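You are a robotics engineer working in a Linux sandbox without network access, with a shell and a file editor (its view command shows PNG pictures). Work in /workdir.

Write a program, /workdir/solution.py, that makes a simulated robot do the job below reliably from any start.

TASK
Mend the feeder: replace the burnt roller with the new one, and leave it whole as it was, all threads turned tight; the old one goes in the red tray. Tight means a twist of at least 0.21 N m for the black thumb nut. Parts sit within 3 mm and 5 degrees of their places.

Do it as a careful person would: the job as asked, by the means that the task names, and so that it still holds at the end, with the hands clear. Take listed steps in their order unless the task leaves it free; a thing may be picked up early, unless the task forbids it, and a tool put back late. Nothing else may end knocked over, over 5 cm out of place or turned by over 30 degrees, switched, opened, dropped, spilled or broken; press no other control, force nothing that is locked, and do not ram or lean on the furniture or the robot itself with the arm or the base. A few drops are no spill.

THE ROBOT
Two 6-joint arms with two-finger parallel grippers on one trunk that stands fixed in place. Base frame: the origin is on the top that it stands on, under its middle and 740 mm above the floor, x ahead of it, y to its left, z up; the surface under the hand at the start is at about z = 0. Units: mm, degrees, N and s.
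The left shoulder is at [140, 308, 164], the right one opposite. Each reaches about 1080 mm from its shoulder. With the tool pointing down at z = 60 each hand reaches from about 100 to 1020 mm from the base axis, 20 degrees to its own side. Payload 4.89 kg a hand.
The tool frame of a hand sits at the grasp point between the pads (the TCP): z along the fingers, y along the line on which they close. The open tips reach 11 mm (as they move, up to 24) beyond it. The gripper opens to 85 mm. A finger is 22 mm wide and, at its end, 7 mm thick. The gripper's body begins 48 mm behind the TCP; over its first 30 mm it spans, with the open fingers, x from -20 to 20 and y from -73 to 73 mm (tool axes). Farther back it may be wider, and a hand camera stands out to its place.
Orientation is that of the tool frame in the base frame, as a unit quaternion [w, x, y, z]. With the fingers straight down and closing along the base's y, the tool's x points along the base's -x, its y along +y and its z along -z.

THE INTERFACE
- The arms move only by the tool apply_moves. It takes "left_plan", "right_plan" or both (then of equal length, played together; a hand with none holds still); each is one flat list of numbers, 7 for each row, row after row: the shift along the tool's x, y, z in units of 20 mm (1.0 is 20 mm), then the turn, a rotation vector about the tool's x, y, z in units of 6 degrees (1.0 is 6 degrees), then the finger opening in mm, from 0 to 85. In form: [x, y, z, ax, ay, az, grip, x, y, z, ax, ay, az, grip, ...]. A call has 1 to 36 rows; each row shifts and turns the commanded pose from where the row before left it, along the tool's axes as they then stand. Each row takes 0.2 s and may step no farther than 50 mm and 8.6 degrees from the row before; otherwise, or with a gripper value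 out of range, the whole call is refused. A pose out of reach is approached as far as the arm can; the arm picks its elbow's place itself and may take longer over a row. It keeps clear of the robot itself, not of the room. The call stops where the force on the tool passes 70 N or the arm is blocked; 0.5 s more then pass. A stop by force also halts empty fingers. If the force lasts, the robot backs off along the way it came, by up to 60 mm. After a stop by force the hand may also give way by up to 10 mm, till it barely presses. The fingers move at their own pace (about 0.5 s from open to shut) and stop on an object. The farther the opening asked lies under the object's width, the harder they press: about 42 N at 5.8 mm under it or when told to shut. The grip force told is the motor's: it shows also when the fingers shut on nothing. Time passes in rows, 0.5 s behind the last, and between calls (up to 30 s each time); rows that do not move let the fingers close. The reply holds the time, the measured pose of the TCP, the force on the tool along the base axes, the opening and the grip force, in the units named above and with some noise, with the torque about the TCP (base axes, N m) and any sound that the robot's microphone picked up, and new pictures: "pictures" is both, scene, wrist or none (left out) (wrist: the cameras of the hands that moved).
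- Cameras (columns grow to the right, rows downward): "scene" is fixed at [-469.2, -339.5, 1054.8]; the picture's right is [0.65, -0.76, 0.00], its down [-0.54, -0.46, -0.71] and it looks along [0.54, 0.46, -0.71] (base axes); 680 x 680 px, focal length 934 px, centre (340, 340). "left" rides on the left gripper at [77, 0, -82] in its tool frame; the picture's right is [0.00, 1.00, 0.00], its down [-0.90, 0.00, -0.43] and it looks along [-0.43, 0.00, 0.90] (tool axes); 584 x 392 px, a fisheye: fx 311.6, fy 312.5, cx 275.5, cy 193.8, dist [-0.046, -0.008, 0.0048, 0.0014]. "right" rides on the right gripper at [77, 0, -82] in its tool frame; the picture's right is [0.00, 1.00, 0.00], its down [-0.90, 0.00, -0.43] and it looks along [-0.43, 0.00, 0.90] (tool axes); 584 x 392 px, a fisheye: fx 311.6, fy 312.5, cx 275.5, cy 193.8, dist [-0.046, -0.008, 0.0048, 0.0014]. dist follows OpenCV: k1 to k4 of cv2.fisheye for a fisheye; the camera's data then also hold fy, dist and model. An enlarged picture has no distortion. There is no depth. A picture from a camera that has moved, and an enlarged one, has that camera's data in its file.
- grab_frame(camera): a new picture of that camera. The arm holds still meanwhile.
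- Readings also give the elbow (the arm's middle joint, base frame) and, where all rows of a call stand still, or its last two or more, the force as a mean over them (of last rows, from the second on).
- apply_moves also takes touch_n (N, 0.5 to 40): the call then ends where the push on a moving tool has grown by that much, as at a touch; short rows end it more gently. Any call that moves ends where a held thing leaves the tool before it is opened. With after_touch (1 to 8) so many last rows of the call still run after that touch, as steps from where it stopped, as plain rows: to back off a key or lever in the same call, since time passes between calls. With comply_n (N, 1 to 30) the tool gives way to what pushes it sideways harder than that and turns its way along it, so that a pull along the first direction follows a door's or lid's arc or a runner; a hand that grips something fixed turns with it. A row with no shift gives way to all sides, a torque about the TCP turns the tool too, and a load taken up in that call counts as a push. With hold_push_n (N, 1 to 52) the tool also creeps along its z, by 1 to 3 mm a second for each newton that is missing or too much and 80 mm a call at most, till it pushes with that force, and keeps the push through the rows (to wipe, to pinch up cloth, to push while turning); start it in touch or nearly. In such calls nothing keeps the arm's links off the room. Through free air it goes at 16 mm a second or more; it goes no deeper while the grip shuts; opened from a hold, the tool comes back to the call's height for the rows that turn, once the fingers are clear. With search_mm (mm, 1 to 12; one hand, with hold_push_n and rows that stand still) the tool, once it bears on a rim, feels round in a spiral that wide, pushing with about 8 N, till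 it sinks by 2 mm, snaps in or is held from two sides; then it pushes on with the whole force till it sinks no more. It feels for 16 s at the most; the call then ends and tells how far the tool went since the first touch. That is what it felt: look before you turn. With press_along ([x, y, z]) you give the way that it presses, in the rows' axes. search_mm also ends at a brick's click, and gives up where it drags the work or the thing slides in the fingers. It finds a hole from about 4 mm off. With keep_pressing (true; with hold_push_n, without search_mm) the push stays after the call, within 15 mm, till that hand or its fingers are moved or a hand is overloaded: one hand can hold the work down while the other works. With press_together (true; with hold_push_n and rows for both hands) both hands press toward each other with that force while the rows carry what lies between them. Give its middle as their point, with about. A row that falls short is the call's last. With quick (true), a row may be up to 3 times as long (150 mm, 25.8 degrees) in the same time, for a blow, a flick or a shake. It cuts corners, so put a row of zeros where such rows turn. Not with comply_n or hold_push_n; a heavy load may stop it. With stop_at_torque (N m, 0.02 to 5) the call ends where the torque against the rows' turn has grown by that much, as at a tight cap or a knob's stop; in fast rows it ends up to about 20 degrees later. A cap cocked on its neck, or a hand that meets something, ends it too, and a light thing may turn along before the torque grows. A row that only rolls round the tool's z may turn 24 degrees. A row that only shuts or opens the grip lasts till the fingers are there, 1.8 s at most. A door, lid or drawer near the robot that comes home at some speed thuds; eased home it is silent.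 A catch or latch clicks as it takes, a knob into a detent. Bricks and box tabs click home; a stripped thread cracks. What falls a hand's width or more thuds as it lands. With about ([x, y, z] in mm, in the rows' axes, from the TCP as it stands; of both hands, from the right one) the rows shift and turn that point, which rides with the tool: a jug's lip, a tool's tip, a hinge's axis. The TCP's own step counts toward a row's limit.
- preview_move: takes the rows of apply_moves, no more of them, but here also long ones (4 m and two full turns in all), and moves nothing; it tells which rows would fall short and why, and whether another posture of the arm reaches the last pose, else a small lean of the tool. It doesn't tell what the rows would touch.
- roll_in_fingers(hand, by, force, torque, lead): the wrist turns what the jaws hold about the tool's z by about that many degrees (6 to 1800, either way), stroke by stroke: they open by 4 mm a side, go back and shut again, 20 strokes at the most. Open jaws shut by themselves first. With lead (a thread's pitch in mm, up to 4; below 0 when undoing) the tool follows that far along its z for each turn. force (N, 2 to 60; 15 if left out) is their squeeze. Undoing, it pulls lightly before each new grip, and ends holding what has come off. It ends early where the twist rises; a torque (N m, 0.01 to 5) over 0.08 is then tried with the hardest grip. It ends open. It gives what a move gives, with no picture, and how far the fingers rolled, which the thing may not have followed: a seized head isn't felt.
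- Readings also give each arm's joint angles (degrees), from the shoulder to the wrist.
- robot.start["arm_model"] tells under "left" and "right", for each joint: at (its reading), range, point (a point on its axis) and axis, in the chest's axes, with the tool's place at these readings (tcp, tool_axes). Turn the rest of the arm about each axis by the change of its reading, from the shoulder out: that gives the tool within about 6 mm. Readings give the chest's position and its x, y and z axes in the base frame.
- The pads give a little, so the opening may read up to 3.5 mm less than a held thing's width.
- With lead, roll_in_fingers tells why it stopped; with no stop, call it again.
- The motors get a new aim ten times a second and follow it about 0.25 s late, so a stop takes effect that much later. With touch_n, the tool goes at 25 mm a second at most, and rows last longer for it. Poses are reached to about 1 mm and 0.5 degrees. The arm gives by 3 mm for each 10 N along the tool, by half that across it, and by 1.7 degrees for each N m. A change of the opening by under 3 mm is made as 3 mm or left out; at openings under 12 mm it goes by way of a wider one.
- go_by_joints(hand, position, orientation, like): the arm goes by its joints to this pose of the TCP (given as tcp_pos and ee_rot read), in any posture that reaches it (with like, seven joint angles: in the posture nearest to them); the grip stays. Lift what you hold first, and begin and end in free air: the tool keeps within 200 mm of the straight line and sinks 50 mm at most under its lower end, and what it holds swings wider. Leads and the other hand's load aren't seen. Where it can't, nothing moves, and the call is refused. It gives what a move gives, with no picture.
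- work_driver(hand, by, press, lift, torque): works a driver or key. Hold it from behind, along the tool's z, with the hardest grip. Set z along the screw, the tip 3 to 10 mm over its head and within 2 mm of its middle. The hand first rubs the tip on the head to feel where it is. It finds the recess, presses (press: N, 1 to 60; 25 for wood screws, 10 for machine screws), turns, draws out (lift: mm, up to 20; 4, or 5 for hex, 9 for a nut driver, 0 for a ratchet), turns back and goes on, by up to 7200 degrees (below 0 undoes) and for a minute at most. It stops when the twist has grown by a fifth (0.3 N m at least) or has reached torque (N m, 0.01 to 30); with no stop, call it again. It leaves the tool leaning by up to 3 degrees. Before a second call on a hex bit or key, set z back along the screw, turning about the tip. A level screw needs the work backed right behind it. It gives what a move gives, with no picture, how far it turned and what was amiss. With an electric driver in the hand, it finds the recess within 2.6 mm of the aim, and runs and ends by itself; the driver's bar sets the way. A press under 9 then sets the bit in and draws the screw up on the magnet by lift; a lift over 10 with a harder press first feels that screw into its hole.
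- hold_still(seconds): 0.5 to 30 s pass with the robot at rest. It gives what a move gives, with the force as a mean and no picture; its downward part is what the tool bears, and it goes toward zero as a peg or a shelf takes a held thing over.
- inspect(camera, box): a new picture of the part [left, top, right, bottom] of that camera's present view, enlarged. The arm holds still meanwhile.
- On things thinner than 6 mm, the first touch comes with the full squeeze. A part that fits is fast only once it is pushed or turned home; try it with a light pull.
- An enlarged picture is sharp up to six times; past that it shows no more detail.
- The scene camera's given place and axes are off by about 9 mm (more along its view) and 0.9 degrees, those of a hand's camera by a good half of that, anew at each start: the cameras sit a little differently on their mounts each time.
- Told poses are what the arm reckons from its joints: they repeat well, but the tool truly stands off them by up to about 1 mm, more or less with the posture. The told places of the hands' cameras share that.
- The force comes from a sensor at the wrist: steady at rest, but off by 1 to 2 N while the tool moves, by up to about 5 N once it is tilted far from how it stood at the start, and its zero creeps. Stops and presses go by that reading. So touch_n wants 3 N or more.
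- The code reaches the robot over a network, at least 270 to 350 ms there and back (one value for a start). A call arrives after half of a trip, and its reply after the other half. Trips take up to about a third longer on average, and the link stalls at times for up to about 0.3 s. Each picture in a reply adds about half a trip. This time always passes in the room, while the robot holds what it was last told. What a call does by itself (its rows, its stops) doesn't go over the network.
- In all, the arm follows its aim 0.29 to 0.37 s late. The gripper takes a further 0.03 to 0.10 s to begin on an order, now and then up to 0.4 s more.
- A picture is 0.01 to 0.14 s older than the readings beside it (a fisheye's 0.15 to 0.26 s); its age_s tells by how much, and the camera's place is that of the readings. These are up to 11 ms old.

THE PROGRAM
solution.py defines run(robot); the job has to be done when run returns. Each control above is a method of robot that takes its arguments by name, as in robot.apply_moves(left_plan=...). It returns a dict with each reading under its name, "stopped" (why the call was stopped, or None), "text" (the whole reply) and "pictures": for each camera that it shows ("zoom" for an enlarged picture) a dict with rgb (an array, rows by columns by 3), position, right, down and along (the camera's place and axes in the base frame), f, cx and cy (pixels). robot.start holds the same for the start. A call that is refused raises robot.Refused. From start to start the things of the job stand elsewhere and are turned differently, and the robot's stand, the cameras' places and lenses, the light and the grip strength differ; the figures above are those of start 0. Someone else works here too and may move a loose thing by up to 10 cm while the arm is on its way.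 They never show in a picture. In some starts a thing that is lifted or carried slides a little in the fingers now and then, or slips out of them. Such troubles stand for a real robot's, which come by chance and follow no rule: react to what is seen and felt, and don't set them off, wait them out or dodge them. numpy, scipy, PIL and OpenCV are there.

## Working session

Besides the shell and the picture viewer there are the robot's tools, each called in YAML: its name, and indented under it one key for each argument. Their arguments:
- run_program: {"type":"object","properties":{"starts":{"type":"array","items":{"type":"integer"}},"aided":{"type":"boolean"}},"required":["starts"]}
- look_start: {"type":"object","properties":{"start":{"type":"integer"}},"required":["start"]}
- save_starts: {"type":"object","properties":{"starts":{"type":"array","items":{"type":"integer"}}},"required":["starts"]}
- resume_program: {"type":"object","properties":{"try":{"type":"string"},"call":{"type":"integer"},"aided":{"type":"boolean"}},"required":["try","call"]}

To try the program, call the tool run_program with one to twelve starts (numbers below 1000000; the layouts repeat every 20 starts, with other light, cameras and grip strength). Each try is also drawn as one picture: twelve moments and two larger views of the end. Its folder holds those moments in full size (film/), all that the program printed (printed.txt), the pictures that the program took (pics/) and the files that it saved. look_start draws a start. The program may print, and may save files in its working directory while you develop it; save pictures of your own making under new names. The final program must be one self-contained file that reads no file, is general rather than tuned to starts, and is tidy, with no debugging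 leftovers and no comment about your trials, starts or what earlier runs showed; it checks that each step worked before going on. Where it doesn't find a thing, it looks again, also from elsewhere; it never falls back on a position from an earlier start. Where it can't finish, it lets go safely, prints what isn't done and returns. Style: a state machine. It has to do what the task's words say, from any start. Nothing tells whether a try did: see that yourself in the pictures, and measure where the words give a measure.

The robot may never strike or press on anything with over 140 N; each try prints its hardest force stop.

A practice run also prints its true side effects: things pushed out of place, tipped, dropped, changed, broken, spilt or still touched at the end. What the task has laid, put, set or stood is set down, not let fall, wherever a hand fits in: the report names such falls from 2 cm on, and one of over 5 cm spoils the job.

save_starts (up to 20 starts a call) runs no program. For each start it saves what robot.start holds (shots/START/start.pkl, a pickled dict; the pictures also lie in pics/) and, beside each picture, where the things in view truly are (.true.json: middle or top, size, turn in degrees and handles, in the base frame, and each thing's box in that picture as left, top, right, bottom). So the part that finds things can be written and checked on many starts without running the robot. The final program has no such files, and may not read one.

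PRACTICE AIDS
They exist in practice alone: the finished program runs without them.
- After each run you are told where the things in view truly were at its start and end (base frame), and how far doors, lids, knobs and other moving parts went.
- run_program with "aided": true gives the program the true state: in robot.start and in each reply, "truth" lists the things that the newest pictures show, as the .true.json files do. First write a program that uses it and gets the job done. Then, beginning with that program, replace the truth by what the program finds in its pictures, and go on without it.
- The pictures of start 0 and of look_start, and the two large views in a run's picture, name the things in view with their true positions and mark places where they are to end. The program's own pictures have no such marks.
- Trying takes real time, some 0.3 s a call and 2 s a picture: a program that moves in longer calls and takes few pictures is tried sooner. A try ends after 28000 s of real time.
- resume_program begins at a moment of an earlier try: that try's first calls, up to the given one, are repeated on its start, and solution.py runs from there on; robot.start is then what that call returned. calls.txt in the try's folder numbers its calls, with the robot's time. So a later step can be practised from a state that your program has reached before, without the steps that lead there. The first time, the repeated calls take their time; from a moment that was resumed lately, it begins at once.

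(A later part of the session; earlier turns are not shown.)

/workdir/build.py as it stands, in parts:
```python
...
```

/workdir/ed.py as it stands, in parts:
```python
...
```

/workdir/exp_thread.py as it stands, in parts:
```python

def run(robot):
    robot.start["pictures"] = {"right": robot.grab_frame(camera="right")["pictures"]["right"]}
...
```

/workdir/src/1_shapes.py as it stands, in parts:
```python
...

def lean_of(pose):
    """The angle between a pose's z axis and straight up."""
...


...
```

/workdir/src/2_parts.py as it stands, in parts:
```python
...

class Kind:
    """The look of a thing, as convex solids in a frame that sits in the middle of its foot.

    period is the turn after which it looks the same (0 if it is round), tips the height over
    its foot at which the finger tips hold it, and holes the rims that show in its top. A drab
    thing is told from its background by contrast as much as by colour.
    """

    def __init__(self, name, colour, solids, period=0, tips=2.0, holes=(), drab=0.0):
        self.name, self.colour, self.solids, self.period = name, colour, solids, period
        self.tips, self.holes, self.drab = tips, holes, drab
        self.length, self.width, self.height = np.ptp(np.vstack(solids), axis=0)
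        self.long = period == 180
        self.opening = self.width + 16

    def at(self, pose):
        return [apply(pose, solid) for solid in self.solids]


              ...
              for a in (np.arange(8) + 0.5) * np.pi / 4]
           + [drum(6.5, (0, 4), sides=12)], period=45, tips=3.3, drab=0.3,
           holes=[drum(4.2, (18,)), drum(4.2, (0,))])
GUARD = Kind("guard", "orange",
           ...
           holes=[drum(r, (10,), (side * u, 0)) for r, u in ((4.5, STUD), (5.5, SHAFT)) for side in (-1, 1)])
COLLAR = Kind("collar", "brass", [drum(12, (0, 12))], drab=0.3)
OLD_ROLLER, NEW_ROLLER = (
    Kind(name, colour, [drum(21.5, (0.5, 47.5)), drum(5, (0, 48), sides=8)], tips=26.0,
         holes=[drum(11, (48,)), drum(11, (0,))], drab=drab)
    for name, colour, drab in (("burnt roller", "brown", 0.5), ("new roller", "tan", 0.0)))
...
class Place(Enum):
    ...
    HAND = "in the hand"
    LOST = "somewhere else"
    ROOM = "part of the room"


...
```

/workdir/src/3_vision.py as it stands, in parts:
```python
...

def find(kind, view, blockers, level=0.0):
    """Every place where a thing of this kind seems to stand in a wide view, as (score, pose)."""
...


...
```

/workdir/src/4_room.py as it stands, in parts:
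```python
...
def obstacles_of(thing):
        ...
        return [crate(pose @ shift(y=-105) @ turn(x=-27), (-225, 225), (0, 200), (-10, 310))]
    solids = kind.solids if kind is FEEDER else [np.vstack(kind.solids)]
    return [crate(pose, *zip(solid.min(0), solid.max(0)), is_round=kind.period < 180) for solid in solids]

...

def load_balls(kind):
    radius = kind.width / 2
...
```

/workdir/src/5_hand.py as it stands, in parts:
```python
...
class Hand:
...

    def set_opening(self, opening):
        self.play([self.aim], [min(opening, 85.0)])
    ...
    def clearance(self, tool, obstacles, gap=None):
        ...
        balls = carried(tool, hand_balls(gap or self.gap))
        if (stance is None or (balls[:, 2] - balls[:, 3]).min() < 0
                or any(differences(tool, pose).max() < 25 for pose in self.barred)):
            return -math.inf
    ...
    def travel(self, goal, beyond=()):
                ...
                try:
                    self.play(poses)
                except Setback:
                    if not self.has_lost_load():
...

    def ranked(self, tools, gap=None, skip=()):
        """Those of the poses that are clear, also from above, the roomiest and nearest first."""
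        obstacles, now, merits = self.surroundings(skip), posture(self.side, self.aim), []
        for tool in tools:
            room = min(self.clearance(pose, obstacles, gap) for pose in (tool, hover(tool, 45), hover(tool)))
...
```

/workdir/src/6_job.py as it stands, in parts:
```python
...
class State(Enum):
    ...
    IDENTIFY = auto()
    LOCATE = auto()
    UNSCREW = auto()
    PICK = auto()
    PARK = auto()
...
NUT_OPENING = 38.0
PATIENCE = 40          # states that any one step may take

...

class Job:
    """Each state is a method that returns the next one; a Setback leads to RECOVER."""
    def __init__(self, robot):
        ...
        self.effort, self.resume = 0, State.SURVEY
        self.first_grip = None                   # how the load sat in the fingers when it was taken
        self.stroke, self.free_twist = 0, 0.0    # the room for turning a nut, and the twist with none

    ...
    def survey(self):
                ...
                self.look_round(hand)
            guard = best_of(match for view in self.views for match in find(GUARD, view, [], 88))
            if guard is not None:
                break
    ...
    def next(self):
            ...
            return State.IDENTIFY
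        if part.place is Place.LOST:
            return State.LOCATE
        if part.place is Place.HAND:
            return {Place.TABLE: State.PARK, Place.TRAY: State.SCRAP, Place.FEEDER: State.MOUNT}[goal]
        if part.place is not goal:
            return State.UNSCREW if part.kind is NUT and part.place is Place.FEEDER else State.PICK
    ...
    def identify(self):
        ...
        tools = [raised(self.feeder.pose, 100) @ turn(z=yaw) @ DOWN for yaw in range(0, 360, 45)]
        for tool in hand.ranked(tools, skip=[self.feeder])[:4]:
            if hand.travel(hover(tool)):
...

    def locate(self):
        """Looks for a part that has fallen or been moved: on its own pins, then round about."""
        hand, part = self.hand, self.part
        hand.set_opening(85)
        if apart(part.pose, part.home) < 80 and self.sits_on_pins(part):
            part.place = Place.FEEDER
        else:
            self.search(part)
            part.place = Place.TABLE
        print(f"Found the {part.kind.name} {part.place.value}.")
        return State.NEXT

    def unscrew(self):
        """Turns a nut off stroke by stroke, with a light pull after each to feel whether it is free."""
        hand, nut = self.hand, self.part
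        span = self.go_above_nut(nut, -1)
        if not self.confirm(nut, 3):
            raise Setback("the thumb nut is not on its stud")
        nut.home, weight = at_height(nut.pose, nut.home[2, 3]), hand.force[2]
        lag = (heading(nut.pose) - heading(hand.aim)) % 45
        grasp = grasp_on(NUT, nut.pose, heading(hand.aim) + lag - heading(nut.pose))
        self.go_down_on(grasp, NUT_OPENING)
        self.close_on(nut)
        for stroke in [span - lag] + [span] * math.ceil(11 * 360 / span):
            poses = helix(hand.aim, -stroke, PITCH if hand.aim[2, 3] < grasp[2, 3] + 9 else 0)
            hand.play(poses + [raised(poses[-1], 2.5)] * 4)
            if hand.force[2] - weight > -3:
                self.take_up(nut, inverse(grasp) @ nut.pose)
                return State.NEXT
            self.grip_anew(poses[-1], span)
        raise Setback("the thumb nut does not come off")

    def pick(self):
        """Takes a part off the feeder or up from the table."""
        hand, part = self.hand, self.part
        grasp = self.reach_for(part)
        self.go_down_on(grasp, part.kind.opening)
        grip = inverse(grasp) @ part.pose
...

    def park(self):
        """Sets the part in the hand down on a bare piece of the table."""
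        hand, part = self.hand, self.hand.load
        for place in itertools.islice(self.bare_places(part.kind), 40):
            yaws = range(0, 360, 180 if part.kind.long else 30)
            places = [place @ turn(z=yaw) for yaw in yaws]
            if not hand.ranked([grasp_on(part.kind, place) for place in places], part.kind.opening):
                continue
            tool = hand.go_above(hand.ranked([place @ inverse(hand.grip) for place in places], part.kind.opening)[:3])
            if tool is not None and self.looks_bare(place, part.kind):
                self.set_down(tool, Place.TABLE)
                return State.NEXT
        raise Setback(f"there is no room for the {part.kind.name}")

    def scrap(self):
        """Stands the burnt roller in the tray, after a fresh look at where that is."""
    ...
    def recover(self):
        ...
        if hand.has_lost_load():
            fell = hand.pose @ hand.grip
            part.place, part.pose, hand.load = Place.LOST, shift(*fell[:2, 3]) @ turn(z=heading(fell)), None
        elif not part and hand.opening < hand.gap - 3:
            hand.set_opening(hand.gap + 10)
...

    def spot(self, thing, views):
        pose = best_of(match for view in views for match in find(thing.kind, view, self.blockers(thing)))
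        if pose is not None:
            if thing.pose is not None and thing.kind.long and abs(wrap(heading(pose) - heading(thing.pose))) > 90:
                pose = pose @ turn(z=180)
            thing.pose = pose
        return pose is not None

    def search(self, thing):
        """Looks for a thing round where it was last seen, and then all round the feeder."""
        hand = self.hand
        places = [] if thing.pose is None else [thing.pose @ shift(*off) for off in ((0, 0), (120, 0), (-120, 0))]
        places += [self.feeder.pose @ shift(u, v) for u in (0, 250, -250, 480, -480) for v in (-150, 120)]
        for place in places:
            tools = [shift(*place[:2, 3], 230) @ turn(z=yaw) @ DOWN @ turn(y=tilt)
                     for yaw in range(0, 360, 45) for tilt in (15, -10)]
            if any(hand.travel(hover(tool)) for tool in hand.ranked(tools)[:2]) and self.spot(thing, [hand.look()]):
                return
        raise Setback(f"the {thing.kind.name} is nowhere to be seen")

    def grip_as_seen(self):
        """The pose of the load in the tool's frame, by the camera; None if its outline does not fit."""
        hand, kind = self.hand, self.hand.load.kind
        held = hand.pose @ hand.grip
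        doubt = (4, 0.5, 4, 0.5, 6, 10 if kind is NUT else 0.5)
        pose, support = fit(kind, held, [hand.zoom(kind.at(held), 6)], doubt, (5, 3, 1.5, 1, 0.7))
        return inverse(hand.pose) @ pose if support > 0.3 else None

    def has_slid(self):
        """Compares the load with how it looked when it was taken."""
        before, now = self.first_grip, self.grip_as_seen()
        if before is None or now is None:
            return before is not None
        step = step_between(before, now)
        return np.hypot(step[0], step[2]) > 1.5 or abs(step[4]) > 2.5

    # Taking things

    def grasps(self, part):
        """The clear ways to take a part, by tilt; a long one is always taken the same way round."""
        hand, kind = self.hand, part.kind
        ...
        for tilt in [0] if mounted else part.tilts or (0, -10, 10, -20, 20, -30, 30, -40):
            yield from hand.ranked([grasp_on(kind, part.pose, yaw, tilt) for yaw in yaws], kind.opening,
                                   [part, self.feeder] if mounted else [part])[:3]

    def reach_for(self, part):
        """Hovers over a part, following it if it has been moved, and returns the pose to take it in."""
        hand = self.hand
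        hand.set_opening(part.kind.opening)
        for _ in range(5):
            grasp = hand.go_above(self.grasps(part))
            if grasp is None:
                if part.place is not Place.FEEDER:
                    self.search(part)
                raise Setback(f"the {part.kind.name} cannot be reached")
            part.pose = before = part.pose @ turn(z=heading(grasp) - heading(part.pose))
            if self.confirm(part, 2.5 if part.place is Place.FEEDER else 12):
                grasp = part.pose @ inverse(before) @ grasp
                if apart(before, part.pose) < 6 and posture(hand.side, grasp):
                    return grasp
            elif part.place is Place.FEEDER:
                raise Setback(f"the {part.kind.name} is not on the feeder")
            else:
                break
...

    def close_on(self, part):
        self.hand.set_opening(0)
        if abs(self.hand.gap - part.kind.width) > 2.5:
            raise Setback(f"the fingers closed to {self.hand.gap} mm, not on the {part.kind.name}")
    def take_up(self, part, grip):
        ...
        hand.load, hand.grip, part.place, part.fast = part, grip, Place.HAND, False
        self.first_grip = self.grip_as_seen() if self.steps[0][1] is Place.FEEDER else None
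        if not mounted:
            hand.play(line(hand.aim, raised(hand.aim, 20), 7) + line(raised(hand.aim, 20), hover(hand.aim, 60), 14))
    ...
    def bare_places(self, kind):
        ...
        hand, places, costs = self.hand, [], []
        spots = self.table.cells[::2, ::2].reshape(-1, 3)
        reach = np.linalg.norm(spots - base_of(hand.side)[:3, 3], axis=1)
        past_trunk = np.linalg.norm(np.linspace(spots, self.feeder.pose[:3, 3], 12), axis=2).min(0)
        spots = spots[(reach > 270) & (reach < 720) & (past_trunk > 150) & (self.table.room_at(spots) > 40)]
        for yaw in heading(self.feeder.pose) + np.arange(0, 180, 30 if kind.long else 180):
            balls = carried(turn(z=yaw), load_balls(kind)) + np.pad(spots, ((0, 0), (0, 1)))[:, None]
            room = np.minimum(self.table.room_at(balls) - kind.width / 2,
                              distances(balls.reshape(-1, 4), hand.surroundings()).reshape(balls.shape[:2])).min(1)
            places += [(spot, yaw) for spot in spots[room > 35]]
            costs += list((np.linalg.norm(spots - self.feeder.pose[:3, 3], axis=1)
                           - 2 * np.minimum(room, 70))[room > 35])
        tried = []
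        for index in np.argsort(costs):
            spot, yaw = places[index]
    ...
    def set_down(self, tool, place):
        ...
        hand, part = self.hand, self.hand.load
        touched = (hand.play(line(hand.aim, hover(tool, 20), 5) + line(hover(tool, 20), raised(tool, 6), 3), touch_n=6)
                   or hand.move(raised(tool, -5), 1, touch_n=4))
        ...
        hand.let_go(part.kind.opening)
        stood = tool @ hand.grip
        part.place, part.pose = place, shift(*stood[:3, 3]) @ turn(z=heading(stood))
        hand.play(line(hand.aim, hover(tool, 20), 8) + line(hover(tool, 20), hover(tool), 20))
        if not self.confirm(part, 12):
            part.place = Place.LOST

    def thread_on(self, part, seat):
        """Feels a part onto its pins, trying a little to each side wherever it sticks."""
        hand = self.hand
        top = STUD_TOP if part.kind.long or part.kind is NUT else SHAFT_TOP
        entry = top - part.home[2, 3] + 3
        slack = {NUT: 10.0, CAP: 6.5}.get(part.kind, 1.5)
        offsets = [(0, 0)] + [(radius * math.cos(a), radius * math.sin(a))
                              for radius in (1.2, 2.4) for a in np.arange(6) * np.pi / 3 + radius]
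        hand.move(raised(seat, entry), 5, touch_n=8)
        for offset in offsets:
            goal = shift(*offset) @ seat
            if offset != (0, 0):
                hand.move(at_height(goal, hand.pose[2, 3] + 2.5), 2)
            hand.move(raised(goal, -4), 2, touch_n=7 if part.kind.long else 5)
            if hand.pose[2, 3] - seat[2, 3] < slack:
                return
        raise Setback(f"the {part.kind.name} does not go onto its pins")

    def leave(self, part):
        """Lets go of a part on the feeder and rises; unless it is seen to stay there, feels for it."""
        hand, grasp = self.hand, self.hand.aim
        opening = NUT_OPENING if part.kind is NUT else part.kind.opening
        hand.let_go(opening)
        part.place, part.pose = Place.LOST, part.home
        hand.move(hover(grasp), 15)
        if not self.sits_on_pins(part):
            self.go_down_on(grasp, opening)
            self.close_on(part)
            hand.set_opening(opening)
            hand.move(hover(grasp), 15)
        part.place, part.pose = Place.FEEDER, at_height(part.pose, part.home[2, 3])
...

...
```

View /workdir/v/a.png

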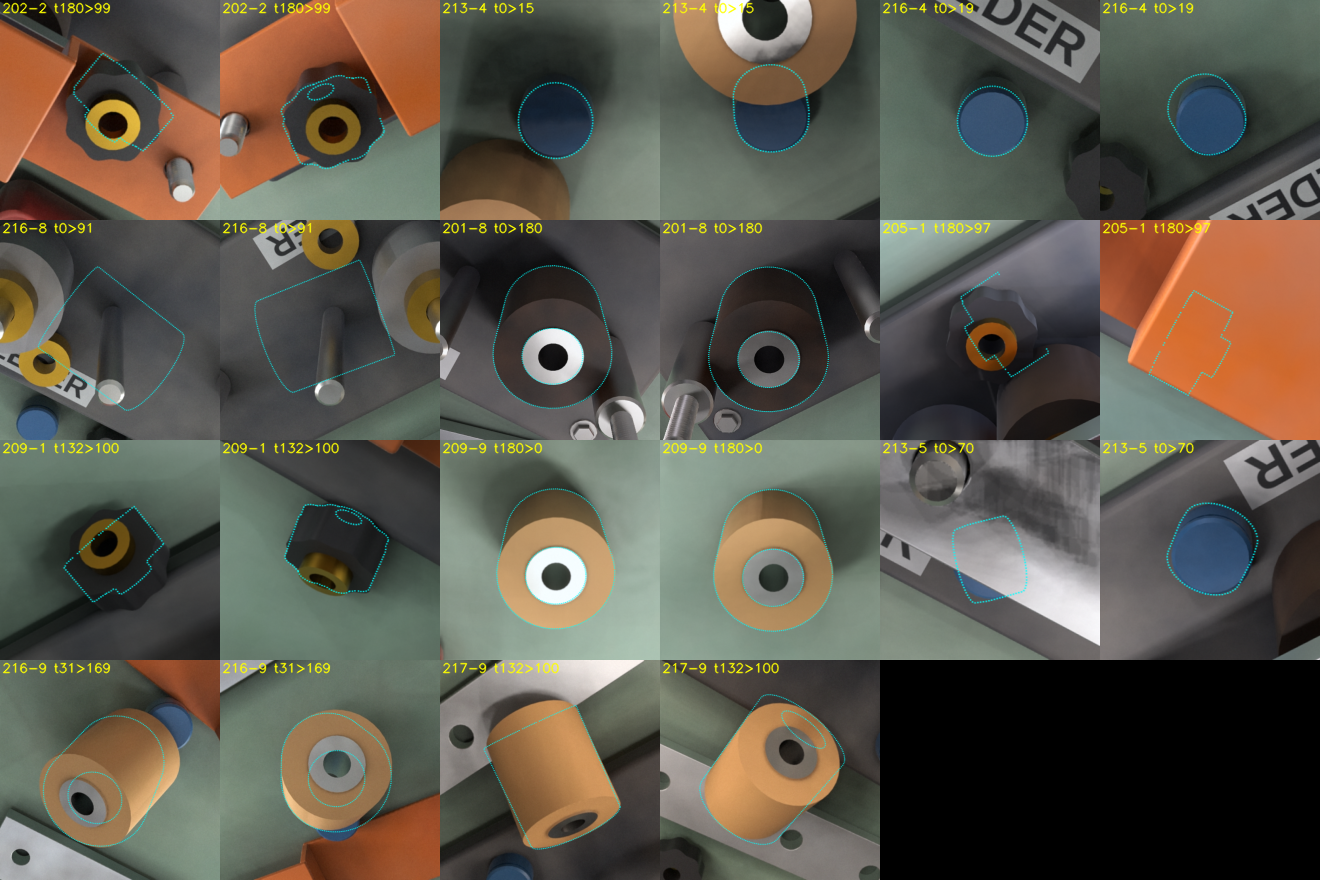

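```bash
cd /workdir && cp -r src src_v2 && cat > e3.py <<'EOF'
from ed import *
# ---- parts
between(P,'class Kind:','    def at(self, pose):','''class Kind:
    """The look of a thing, as convex solids in a frame that sits in the middle of its foot.

    period is the turn after which it looks the same (0 if it is round), tips the height over
    its foot at which the finger tips hold it, and holes the rims that show in its top or foot.
    A drab thing is told from its background by contrast as much as by colour.
    """

    def __init__(self, name, colour, solids, period=0, tips=2.0, holes=(), drab=0.0, either_way_up=False):
        self.name, self.colour, self.solids, self.period = name, colour, solids, period
        self.tips, self.holes, self.drab, self.either_way_up = tips, holes, drab, either_way_up
        self.length, self.width, self.height = np.ptp(np.vstack(solids), axis=0)
        self.long = period == 180
        self.opening = self.width + 16
        self.middle = shift(z=self.height / 2)

''')
sub(P,"[drum(6.5, (0, 4), sides=12)]","[drum(7.3, (0, 4), sides=16)]")
sub(P,"holes=[drum(4.2, (18,)), drum(4.2, (0,))])","holes=[drum(4.2, (18,)), drum(4.2, (0,)), drum(7.3, (0,))])")
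sub(P,"[drum(12, (0, 12))], drab=0.3)","[drum(12, (0, 12))], drab=0.3, either_way_up=True)")
sub(P,"drum(11, (0,))], drab=drab)","drum(11, (0,))], drab=drab, either_way_up=True)")
sub(P,'''    LOST = "somewhere else"
''','''    AWKWARD = "lying awkwardly"
    LOST = "somewhere else"
''')
# ---- vision
sub(V,'def find(kind, view, blockers, level=0.0):','''def fit_fallen(kind, guess, views):
    """Fits a part that may lie any way up; of two poses that agree, the one that shows more wins."""
    def evidence(result):
        pose, support = result
        return (2 * support - 1) * sum(len(outline(view, kind, pose, view.fingers())[0]) for view in views)

    ways = [turn()] + [turn(y=8 * side) for side in (-1, 1)]
    if not kind.long:
        ways = [turn(y=lean) @ turn(z=yaw) for lean in (0, 180) for yaw in range(0, kind.period or 1, 15)]
        ways += [turn(z=yaw) @ turn(y=lean) for lean in (45, 90, 135) for yaw in range(0, 360, 45)]
    spin = 15 if kind.period else 0
    rough = [fit(kind, guess @ kind.middle @ way @ inverse(kind.middle), views, (8, 8, 8, 15, 15, spin),
                 (8, 6, 4, 3, 2)) for way in ways]
    pose, support = max((fit(kind, pose, views, (2, 2, 2, 8, 8, spin), (2, 1.2, 0.8))
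                         for pose, _ in sorted(rough, key=evidence)[-8:]), key=evidence)
    if kind.either_way_up and lean_of(pose) > 90:
        pose = pose @ kind.middle @ turn(y=180) @ inverse(kind.middle)
    return pose, support


def stands_out(kind, view, points):
    """From 0 to 1 for each point: whether the view shows a lump of this kind's size and colour there."""
    pixels = view.pixels(points)
    scales = view.focal[0] / np.linalg.norm(points - view.pose[:3, 3], axis=1)
    spokes = scales[:, None, None] * drum(kind.width / 2, (0,), sides=16)[:, :2]
    inner, outer = pixels[:, None] + 0.7 * spokes, pixels[:, None] + 1.35 * spokes
    member, log = view.colour(kind.colour), np.log(view.rgb() + 10)
    fitting = np.float32(np.maximum(member, 1.3 * kind.drab * (1 - view.colour("green"))) * view.clear())
    contrast = ramp(np.linalg.norm(view.sample(log, inner) - view.sample(log, outer), axis=2), 0.04, 0.25)
    sides = view.sample(fitting, inner) * contrast * (1 - 0.4 * view.sample(member, outer))
    return np.minimum(sides[:, :8], sides[:, 8:]).mean(1) * view.within(pixels)


def find(kind, view, blockers, level=0.0):''')
# ---- room
sub(R,"kind.solids if kind is FEEDER else","kind.solids if kind in (FEEDER, GUARD) else")
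sub(R,'''def load_balls(kind):''','''def height_over_table(balls):
    return (balls[:, 2] - balls[:, 3]).min()


def load_balls(kind):''')
# ---- hand
sub(H,"(balls[:, 2] - balls[:, 3]).min() < 0\n                or any","height_over_table(balls) < 0\n                or any")
sub(H,'''    def set_opening(self, opening):''','''    def feel_in(self):
        """Presses lightly and feels round in a spiral until the load sinks onto its pin."""
        rows, _ = self.plan([self.aim] * 3, [self.opening] * 3)
        self.read(self.robot.apply_moves(**rows, hold_push_n=8, search_mm=4))
        self.aim, self.doubt = self.pose, 4 * self.SCATTER

    def set_opening(self, opening):''')
sub(H,"                    self.play(poses)\n","                    self.play(poses + poses[-1:] * 2)\n")
between(H,'    def ranked(self, tools','        for tool in tools:','''    def ranked(self, tools, gap=None, obstacles=None):
        """Those of the poses that are clear, also from above, the roomiest and nearest first."""
        obstacles, now, merits = obstacles or self.surroundings(), posture(self.side, self.aim), []
''')
# ---- job
sub(J,"    LOCATE = auto()\n","    LOCATE = auto()\n    RESCUE = auto()\n")
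between(J,'PATIENCE = 40','class Job:','''PATIENCE = 60          # states that any one step may take


def grasp_on(kind, pose, yaw=0.0, tilt=0.0, tips=None):
    """The tool's pose for taking a thing; a tilt below 0 brings the camera's side down."""
    slant = math.sin(math.radians(tilt))
    aside = 8 * slant    # keeps the lower corner of a tilted pad on the thing
    lift = max(tips or kind.tips, 2 + (13 - abs(aside)) * abs(slant))
    return pose @ shift(z=lift) @ turn(z=yaw) @ DOWN @ turn(y=tilt) @ shift(aside, 0, -tip_reach(kind.width))


def resting_pose(kind, grip):
    """The most upright pose over a spot in which a held part can be let go; None if there is none."""
    for lean in (0,) if kind.long else (0, 15, -15, 28, -28, 90, -90, 180):
        pose = turn(y=lean) @ inverse(kind.middle)
        pose = raised(pose, -np.vstack(kind.at(pose))[:, 2].min())
        room = height_over_table(carried(pose @ inverse(grip), hand_balls(kind.opening)))
        if room > -8:
            return raised(pose, max(0.0, 0.5 - room))
    return None


''')
sub(J,'''        self.first_grip = None                   # how the load sat in the fingers when it was taken
''','')
sub(J,'''            guard = best_of(match for view in self.views for match in find(GUARD, view, [], 88))
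''','''            guard = best_of((match for view in self.views for match in find(GUARD, view, [], 88)), 0.17)
''')
sub(J,'''        if part.place is Place.LOST:
            return State.LOCATE
''','''        if part.place is Place.LOST:
            return State.LOCATE
        if part.place is Place.AWKWARD:
            return State.RESCUE
''')
sub(J,"hand.ranked(tools, skip=[self.feeder])","hand.ranked(tools, obstacles=hand.surroundings([self.feeder]))",3)
between(J,'    def locate(self):','    def unscrew(self):','''    def locate(self):
        """Looks for a part that has fallen or been moved: on its own pins, then round about."""
        hand, part = self.hand, self.part
        hand.set_opening(85)
        if apart(part.pose, part.home) < 80 and self.sits_on_pins(part):
            part.place = Place.FEEDER
        elif not self.track_down(part):
            self.effort += PATIENCE // 3
            raise Setback(f"the {part.kind.name} is nowhere to be seen")
        print(f"Found the {part.kind.name} {part.place.value}.")
        return State.NEXT

    def rescue(self):
        """Takes a part that lies awkwardly by any grip that fits, and sets it down in the open."""
        hand, part = self.hand, self.part
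        opening, toppled = part.kind.width + 11, lean_of(part.pose) > 30
        hand.set_opening(opening)
        grasps, part.place = self.odd_grasps(part, opening), Place.LOST
        grasp = hand.go_above(grasps, 130)
        if grasp is None and part is self.old and apart(part.pose @ part.kind.middle, self.tray.pose) < 45:
            part.place = Place.TRAY
            return State.NEXT
        if grasp is None:
            self.effort += PATIENCE // 6
            raise Setback(f"no grip fits on the {part.kind.name}")
        hand.barred.append(grasp)
        self.go_down_on(grasp, opening)
        self.close_on(part, 4)
        hand.barred.pop()
        self.take_up(part, inverse(grasp) @ facing(part, grasp))
        hand.move(hover(grasp, 130), 14)
        self.park()
        if toppled:
            part.place = Place.LOST
        return State.NEXT

''')
between(J,'    def park(self):','    def scrap(self):','''    def park(self):
        """Sets the part in the hand down on a bare piece of the table."""
        hand, kind = self.hand, self.hand.load.kind
        to_tool = resting_pose(kind, hand.grip) @ inverse(hand.grip)
        for spot in itertools.islice(self.bare_places(kind), 40):
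            places = [spot @ turn(z=yaw) for yaw in range(0, 360, 180 if kind.long else 30)]
            places = [place for place in places if hand.ranked([grasp_on(kind, place)], kind.opening)]
            tool = hand.go_above(hand.ranked([place @ to_tool for place in places], kind.opening)[:3])
            if tool is not None and self.looks_bare(spot, kind):
                self.set_down(tool, Place.TABLE)
                return State.NEXT
        raise Setback(f"there is no room for the {kind.name}")

''')
sub(J,'''            fell = hand.pose @ hand.grip
            part.place, part.pose, hand.load = Place.LOST, shift(*fell[:2, 3]) @ turn(z=heading(fell)), None
''','''            part.place, part.pose, hand.load = Place.LOST, levelled(hand.pose @ hand.grip), None
''')
between(J,'    def spot(self, thing, views):','    # Taking things','''    def spot(self, thing, views):
        """Looks for a thing standing on the table in wide views, and corrects its pose."""
        pose = best_of(match for view in views for match in find(thing.kind, view, self.blockers(thing)))
        if pose is not None:
            if thing.pose is not None and thing.kind.long and abs(wrap(heading(pose) - heading(thing.pose))) > 90:
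                pose = pose @ turn(z=180)
            thing.pose = pose
        return pose is not None

    def wide_views(self, near):
        """Pictures from high up: first round a place, if one is given, then all round the feeder."""
        hand, feeder = self.hand, self.feeder.pose
        places = [] if near is None else [shift(*feeder[:3, 1] * v) @ near for v in (0, 120, -120)]
        places += [feeder @ shift(u, v) for u in (0, 250, -250, 480, -480) for v in (-150, 120)]
        for place in places:
            tools = [shift(*place[:2, 3], 230) @ turn(z=yaw) @ DOWN @ turn(y=tilt)
                     for yaw in range(0, 360, 45) for tilt in (15, -10)]
            if any(hand.travel(hover(tool)) for tool in hand.ranked(tools)[:2]):
                yield hand.look()

    def search(self, thing):
        if not any(self.spot(thing, [view]) for view in self.wide_views(thing.pose)):
            raise Setback(f"the {thing.kind.name} is nowhere to be seen")

    def track_down(self, part):
        """Tries every place where a lost part seems to lie, from ever wider looks."""
        fell, views, tried = levelled(part.pose), [], []
        for view in self.wide_views(fell):
            views.append(view)
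            standing = self.spot(part, [view])
            guesses = [part.pose] if standing else []
            if len(views) in (3, 5):
                guesses = itertools.chain(guesses, itertools.islice(self.likely_places(part, fell, views), 4))
            for guess in guesses:
                if all(differences(guess, other)[0] > 12 for other in tried):
                    tried.append(guess)
                    if self.examine(part, guess):
                        return True
            if standing and self.hurried:
                part.place = Place.TABLE
                return True
        part.pose = fell
        return False

    def likely_places(self, part, fell, views):
        """Where a part may have come to lie, on the table or on the feeder, the likeliest first."""
        kind = part.kind
        if kind.long:
            yield at_height(fell, STUD_TOP)
            return
        grid = block(*[np.arange(-320, 321, 4)] * 2, (0,)) + fell[:3, 3]
        u, v, _ = np.abs(apply(inverse(self.feeder.pose), grid)).T
        ledges = ((125, 55, PLATE_TOP), (108, 24, 90), (46, 24, 112))
        points = np.vstack([grid + (0, 0, (kind.width + kind.height) / 4)]
                           + [grid[(u < a) & (v < b)] + (0, 0, z + kind.height / 2) for a, b, z in ledges])
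        room = distances(np.pad(points, ((0, 0), (0, 1))), self.in_detail(part))
        points = points[room > 0.35 * min(kind.width, kind.height)]
        score = np.sort([stands_out(kind, view, points) for view in views], axis=0)[-2:].mean(0)
        score /= 1 + np.hypot(*(points - fell[:3, 3])[:, :2].T) / np.where(points[:, 2] > 24, 80, 500)
        while score.max() > 0.02:
            best = points[score.argmax()]
            yield shift(*best) @ inverse(kind.middle)
            score[np.linalg.norm(points - best, axis=1) < kind.width] = 0

    def in_detail(self, part):
        """What stands round a stray part, with the feeder piece by piece."""
        feeder = self.feeder.pose
        pins = [(side * u, radius, top) for side in (-1, 1)
                for u, radius, top in ((STUD, 8, 78), (STUD, 4, STUD_TOP), (SHAFT, 5, SHAFT_TOP))]
        pins += [(u, radius, top) for u in (-SHAFT, SHAFT) for radius, top in ((21.5, 66), (12, 78))
                 if self.old.home is None or apart(feeder @ shift(u), self.old.home) > SHAFT]
        mounted = [thing for thing in self.things if thing.place is Place.FEEDER and thing.pose is not None]
        return (self.hand.surroundings([self.feeder, part]) + obstacles_of(self.feeder)[:1]
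                + [rod(*apply(feeder, [(u, 0, 0), (u, 0, top)]), radius) for u, radius, top in pins]
                + [obstacle for thing in mounted for obstacle in obstacles_of(thing)])

    def examine(self, part, guess):
        """Looks closely from two sides at how a part lies; False if it is not there."""
        hand, kind, obstacles = self.hand, part.kind, self.in_detail(part)
        middle, views = (guess @ kind.middle)[:3, 3], []
        for tilt in (0, -20, 35):
            tools = [shift(*middle) @ turn(z=yaw) @ DOWN @ turn(y=tilt) @ shift(z=-150) for yaw in range(0, 360, 30)]
            for tool in hand.ranked(tools):
                eye = hand.camera.moved(tool).pose[:3, 3]
                if (len(views) < 2 and all(np.linalg.norm(eye - view.pose[:3, 3]) > 120 for view in views)
                        and distances(beads(eye, middle, kind.width / 3, 20)[:-2], obstacles).min() > 0
                        and hand.travel(tool)):
                    views.append(hand.zoom([middle + kind.length / 2 * block((-1, 1), (-1, 1), (0,))], 16))
        pose, support = fit_fallen(kind, guess, views) if len(views) == 2 else (None, 0)
        if support > 0.5:
            standing = lean_of(pose) < 22 and abs((pose @ kind.middle)[2, 3] - kind.height / 2) < 3.5
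            part.place, part.pose = (Place.TABLE, levelled(pose)) if standing else (Place.AWKWARD, pose)
        return support > 0.5

    def has_slid(self):
        """Looks whether the load still sits in the fingers as it was taken."""
        hand, kind = self.hand, self.hand.load.kind
        held = hand.pose @ hand.grip
        doubt = (4, 0.5, 4, 0.5, 6, 10 if kind is NUT else 0.5)
        pose, support = fit(kind, held, [hand.zoom(kind.at(held), 6)], doubt, (5, 3, 1.5, 1, 0.7))
        step = step_between(held, pose)
        return support < 0.4 or np.hypot(step[0], step[2]) > 2.4 or abs(step[4]) > 3.5

''')
sub(J,'''            yield from hand.ranked([grasp_on(kind, part.pose, yaw, tilt) for yaw in yaws], kind.opening,
                                   [part, self.feeder] if mounted else [part])[:3]
''','''            yield from hand.ranked([grasp_on(kind, part.pose, yaw, tilt) for yaw in yaws], kind.opening,
                                   hand.surroundings([part, self.feeder] if mounted else [part]))[:3]

    def odd_grasps(self, part, opening):
        """The clear ways to take a part that lies anyhow; first those that can set it upright."""
        kind, lean, obstacles = part.kind, math.radians(lean_of(part.pose)), self.in_detail(part)
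        depth = (kind.height * abs(math.cos(lean)) + kind.width * math.sin(lean)) / 2
        if kind.long or math.sin(lean) < 0.35:
            yaws = heading(part.pose) + np.arange(0, 360, kind.period or 30)
        else:
            yaws = heading(part.pose @ turn(y=90)) + np.array([0, 180])
        choices = []
        for along in {GUARD: (0, -35, 35), BAR: (0, -35, 35, -70, 70)}.get(kind, (0,)):
            foot = shift(*(part.pose @ kind.middle @ shift(along))[:3, 3]) @ shift(z=-depth)
            for tilt in range(-40, 51, 10):
                tools = [grasp_on(kind, foot, yaw, tilt, depth / 2) for yaw in yaws]
                for tool in self.hand.ranked(tools, opening, obstacles)[:4]:
                    if (rest := resting_pose(kind, inverse(tool) @ facing(part, tool))) is not None:
                        choices.append((3 * lean_of(rest) + abs(tilt) + abs(along) / 2, tool))
        return [tool for _, tool in sorted(choices, key=lambda choice: choice[0])]
''')
sub(J,'''                if part.place is not Place.FEEDER:
                    self.search(part)
                raise Setback(f"the {part.kind.name} cannot be reached")''','''                if part.place is not Place.FEEDER:
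                    part.place = Place.AWKWARD if self.examine(part, part.pose) else Place.LOST
                raise Setback(f"the {part.kind.name} cannot be taken in the usual way")''')
sub(J,'''    def close_on(self, part):
        self.hand.set_opening(0)
        if abs(self.hand.gap - part.kind.width) > 2.5:''','''    def close_on(self, part, tolerance=2.5):
        self.hand.set_opening(0)
        if abs(self.hand.gap - part.kind.width) > tolerance:''')
sub(J,'''        self.first_grip = self.grip_as_seen() if self.steps[0][1] is Place.FEEDER else None
''','')
between(J,'        spots = self.table.cells[::2, ::2]','        tried = []','''        spots = self.table.cells[::2, ::2].reshape(-1, 3)
        reach = np.linalg.norm(spots - base_of(hand.side)[:3, 3], axis=1)
        past_trunk = np.linalg.norm(np.linspace(spots, self.feeder.pose[:3, 3], 12), axis=2).min(0)
        usable = (reach > 270) & (reach < 720) & (past_trunk > 150) & (self.table.room_at(spots) > 40)
        spots, cramped = spots[usable], np.maximum(0, 360 - reach[usable])
        way = np.linalg.norm(spots - self.feeder.pose[:3, 3], axis=1)
        for yaw in heading(self.feeder.pose) + np.arange(0, 180, 30 if kind.long else 180):
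            balls = carried(turn(z=yaw), load_balls(kind)) + np.pad(spots, ((0, 0), (0, 1)))[:, None]
            room = distances(balls.reshape(-1, 4), hand.surroundings()).reshape(balls.shape[:2])
            room = np.minimum(room, self.table.room_at(balls) - kind.width / 2).min(1)
            places += [(spot, yaw) for spot in spots[room > 35]]
            costs += list((way + cramped - 2 * np.minimum(room, 70))[room > 35])
''')
between(J,'        touched = (hand.play(line(hand.aim, hover(tool, 20), 5)','    def leave(self, part):','''        stood = tool @ hand.grip
        touched = (hand.play(line(hand.aim, hover(tool, 20), 5) + line(hover(tool, 20), raised(tool, 6), 3), touch_n=6)
                   or hand.move(raised(tool, -6), 1, touch_n=4))
        if not touched or (hand.pose[2, 3] - tool[2, 3] > 26 and not self.hurried):
            raise Setback(f"the {part.kind.name} found no footing")
        hand.let_go(part.kind.opening)
        part.place, part.pose = place, raised(levelled(stood), TRAY_FLOOR if place is Place.TRAY else 0)
        clear = hover(tool, max(20, hand.aim[2, 3] - tool[2, 3]))
        hand.play(line(hand.aim, clear, 8) + line(clear, hover(tool), 20))
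        if lean_of(stood) > 5 or not self.confirm(part, 12):
            part.place = Place.LOST

    def thread_on(self, part, seat):
        """Feels a part onto its pins, trying a little to each side wherever it sticks."""
        hand = self.hand
        top = STUD_TOP if part.kind.long or part.kind is NUT else SHAFT_TOP
        slack = 11.0 if part.kind is NUT else 6.5    # a nut rests on its thread, a cap on its bead

        def goes_on():
            hand.move(at_height(hand.aim, seat[2, 3] - 4), 2, touch_n=7)
            return hand.pose[2, 3] - seat[2, 3] < slack

        hand.move(raised(seat, top - part.home[2, 3] + 3), 5, touch_n=8)
        offsets = [(radius * math.cos(a), radius * math.sin(a))
                   for radius in (1.2, 2.4) for a in np.arange(6) * np.pi / 3 + radius]
        for offset in offsets if part.kind.long else offsets[6::2]:
            if goes_on():
                return
            if not part.kind.long:
                hand.feel_in()
                if goes_on():
                    return
            hand.move(at_height(shift(*offset) @ seat, hand.pose[2, 3] + 2.5), 2)
        raise Setback(f"the {part.kind.name} does not go onto its pins")

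''')
between(J,'def best_of(matches):','def run(robot):','''def best_of(matches, least=0.35):
    score, pose = max(matches, key=lambda match: match[0], default=(0, None))
    return pose if score > least else None


def facing(part, tool):
    """The part's pose; a round one is spun on its axis so that the fingers close along its y."""
    if part.kind.long:
        return part.pose
    return part.pose @ turn(z=heading(inverse(part.pose) @ tool @ turn(z=90)) + 90)


''')
sub(G,'def lean_of(pose):','''def levelled(pose):
    """An upright pose on the table under this one."""
    return shift(*pose[:2, 3]) @ turn(z=heading(pose))


def lean_of(pose):''')
EOF
python3 e3.py && python3 build.py && python3 - <<'EOF'
import dev; m=dev.module(); from fd import *
for t in (0,30,50,-40):
    g=grasp_on(CAP,np.eye(4),0,t); tip=g@shift(z=tip_reach(22))
    print(t,[apply(tip,(x,0,0)).round(1).tolist() for x in (-11,11)], height_over_table(carried(g,hand_balls(33))).round(1), apply(g,(77,0,-82)).round())
p=Thing(CAP); p.pose=shift(0,0,11)@turn(z=20)@turn(y=90)@turn(z=33)@inverse(CAP.middle)
print(heading(p.pose@turn(y=90)))
for yaw in (20,200):
  for t in (-40,0,50):
    g=grasp_on(CAP,np.eye(4),yaw,t,5.5); f=facing(p,g); r=resting_pose(CAP,inverse(g)@f)
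    print(yaw,t,(f[:3,1]@g[:3,1]).round(2), lean_of(r).__round__(), (r@CAP.middle)[2,3].round(1), round(180-lean_of(r@inverse(f)@g)))
p.pose=shift(0,0,7)@turn(y=180)@inverse(CAP.middle)
for t in (-40,0,30,50):
    g=grasp_on(CAP,np.eye(4),0,t,3.5); f=facing(p,g); r=resting_pose(CAP,inverse(g)@f)
    print('inv',t,(f[:3,1]@g[:3,1]).round(2), lean_of(r).__round__(), (r@CAP.middle)[2,3].round(1), round(180-lean_of(r@inverse(f)@g)))
EOF
```

```text
1832 lines
0 [[-11.0, 0.0, 2.0], [11.0, 0.0, 2.0]] 2.7 [ 77.   0. 108.]
30 [[-6.1, -0.0, 3.0], [13.0, 0.0, 14.0]] 5.0 [ 17.   0. 139.]
50 [[-3.1, -0.0, 3.5], [11.0, 0.0, 20.4]] 5.5 [-28.   0. 139.]
-40 [[-12.4, 0.0, 17.4], [4.5, -0.0, 3.3]] 5.4 [123.   0.  42.]
-160.00000000000003
20 -40 -1.0 0 10.6 50
20 0 -1.0 28 18.0 62
20 50 -1.0 90 11.0 50
200 -40 -1.0 90 11.0 40
200 0 -1.0 90 11.0 0
200 50 -1.0 0 9.0 40
inv -40 -1.0 90 11.0 50
inv 0 -1.0 180 7.0 0
inv 30 -1.0 180 7.0 30
inv 50 -1.0 90 11.0 40
```

```bash
cd /workdir && ls && wc -l src/*.py
```

```text
__pycache__
build.py
dev.py
devtail.py
e1.py
e2.py
e3.py
ed.py
exp_drop.py
exp_thread.py
keep_final_v1.py
mock.py
mont.py
pics
runs
shots
solution.py
src
src_v2
start0
t1.py
t10.py
t11.py
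t12.py
t13.py
t14.py
t15.py
t16.py
t17.py
t2.py
t3.py
t4.py
t5.py
t6.py
t7.py
t8.py
t9.py
t_top.py
v
xlib.py
  134 src/1_shapes.py
   82 src/2_parts.py
  385 src/3_vision.py
  153 src/4_room.py
  219 src/5_hand.py
  790 src/6_job.py
 1763 total
```

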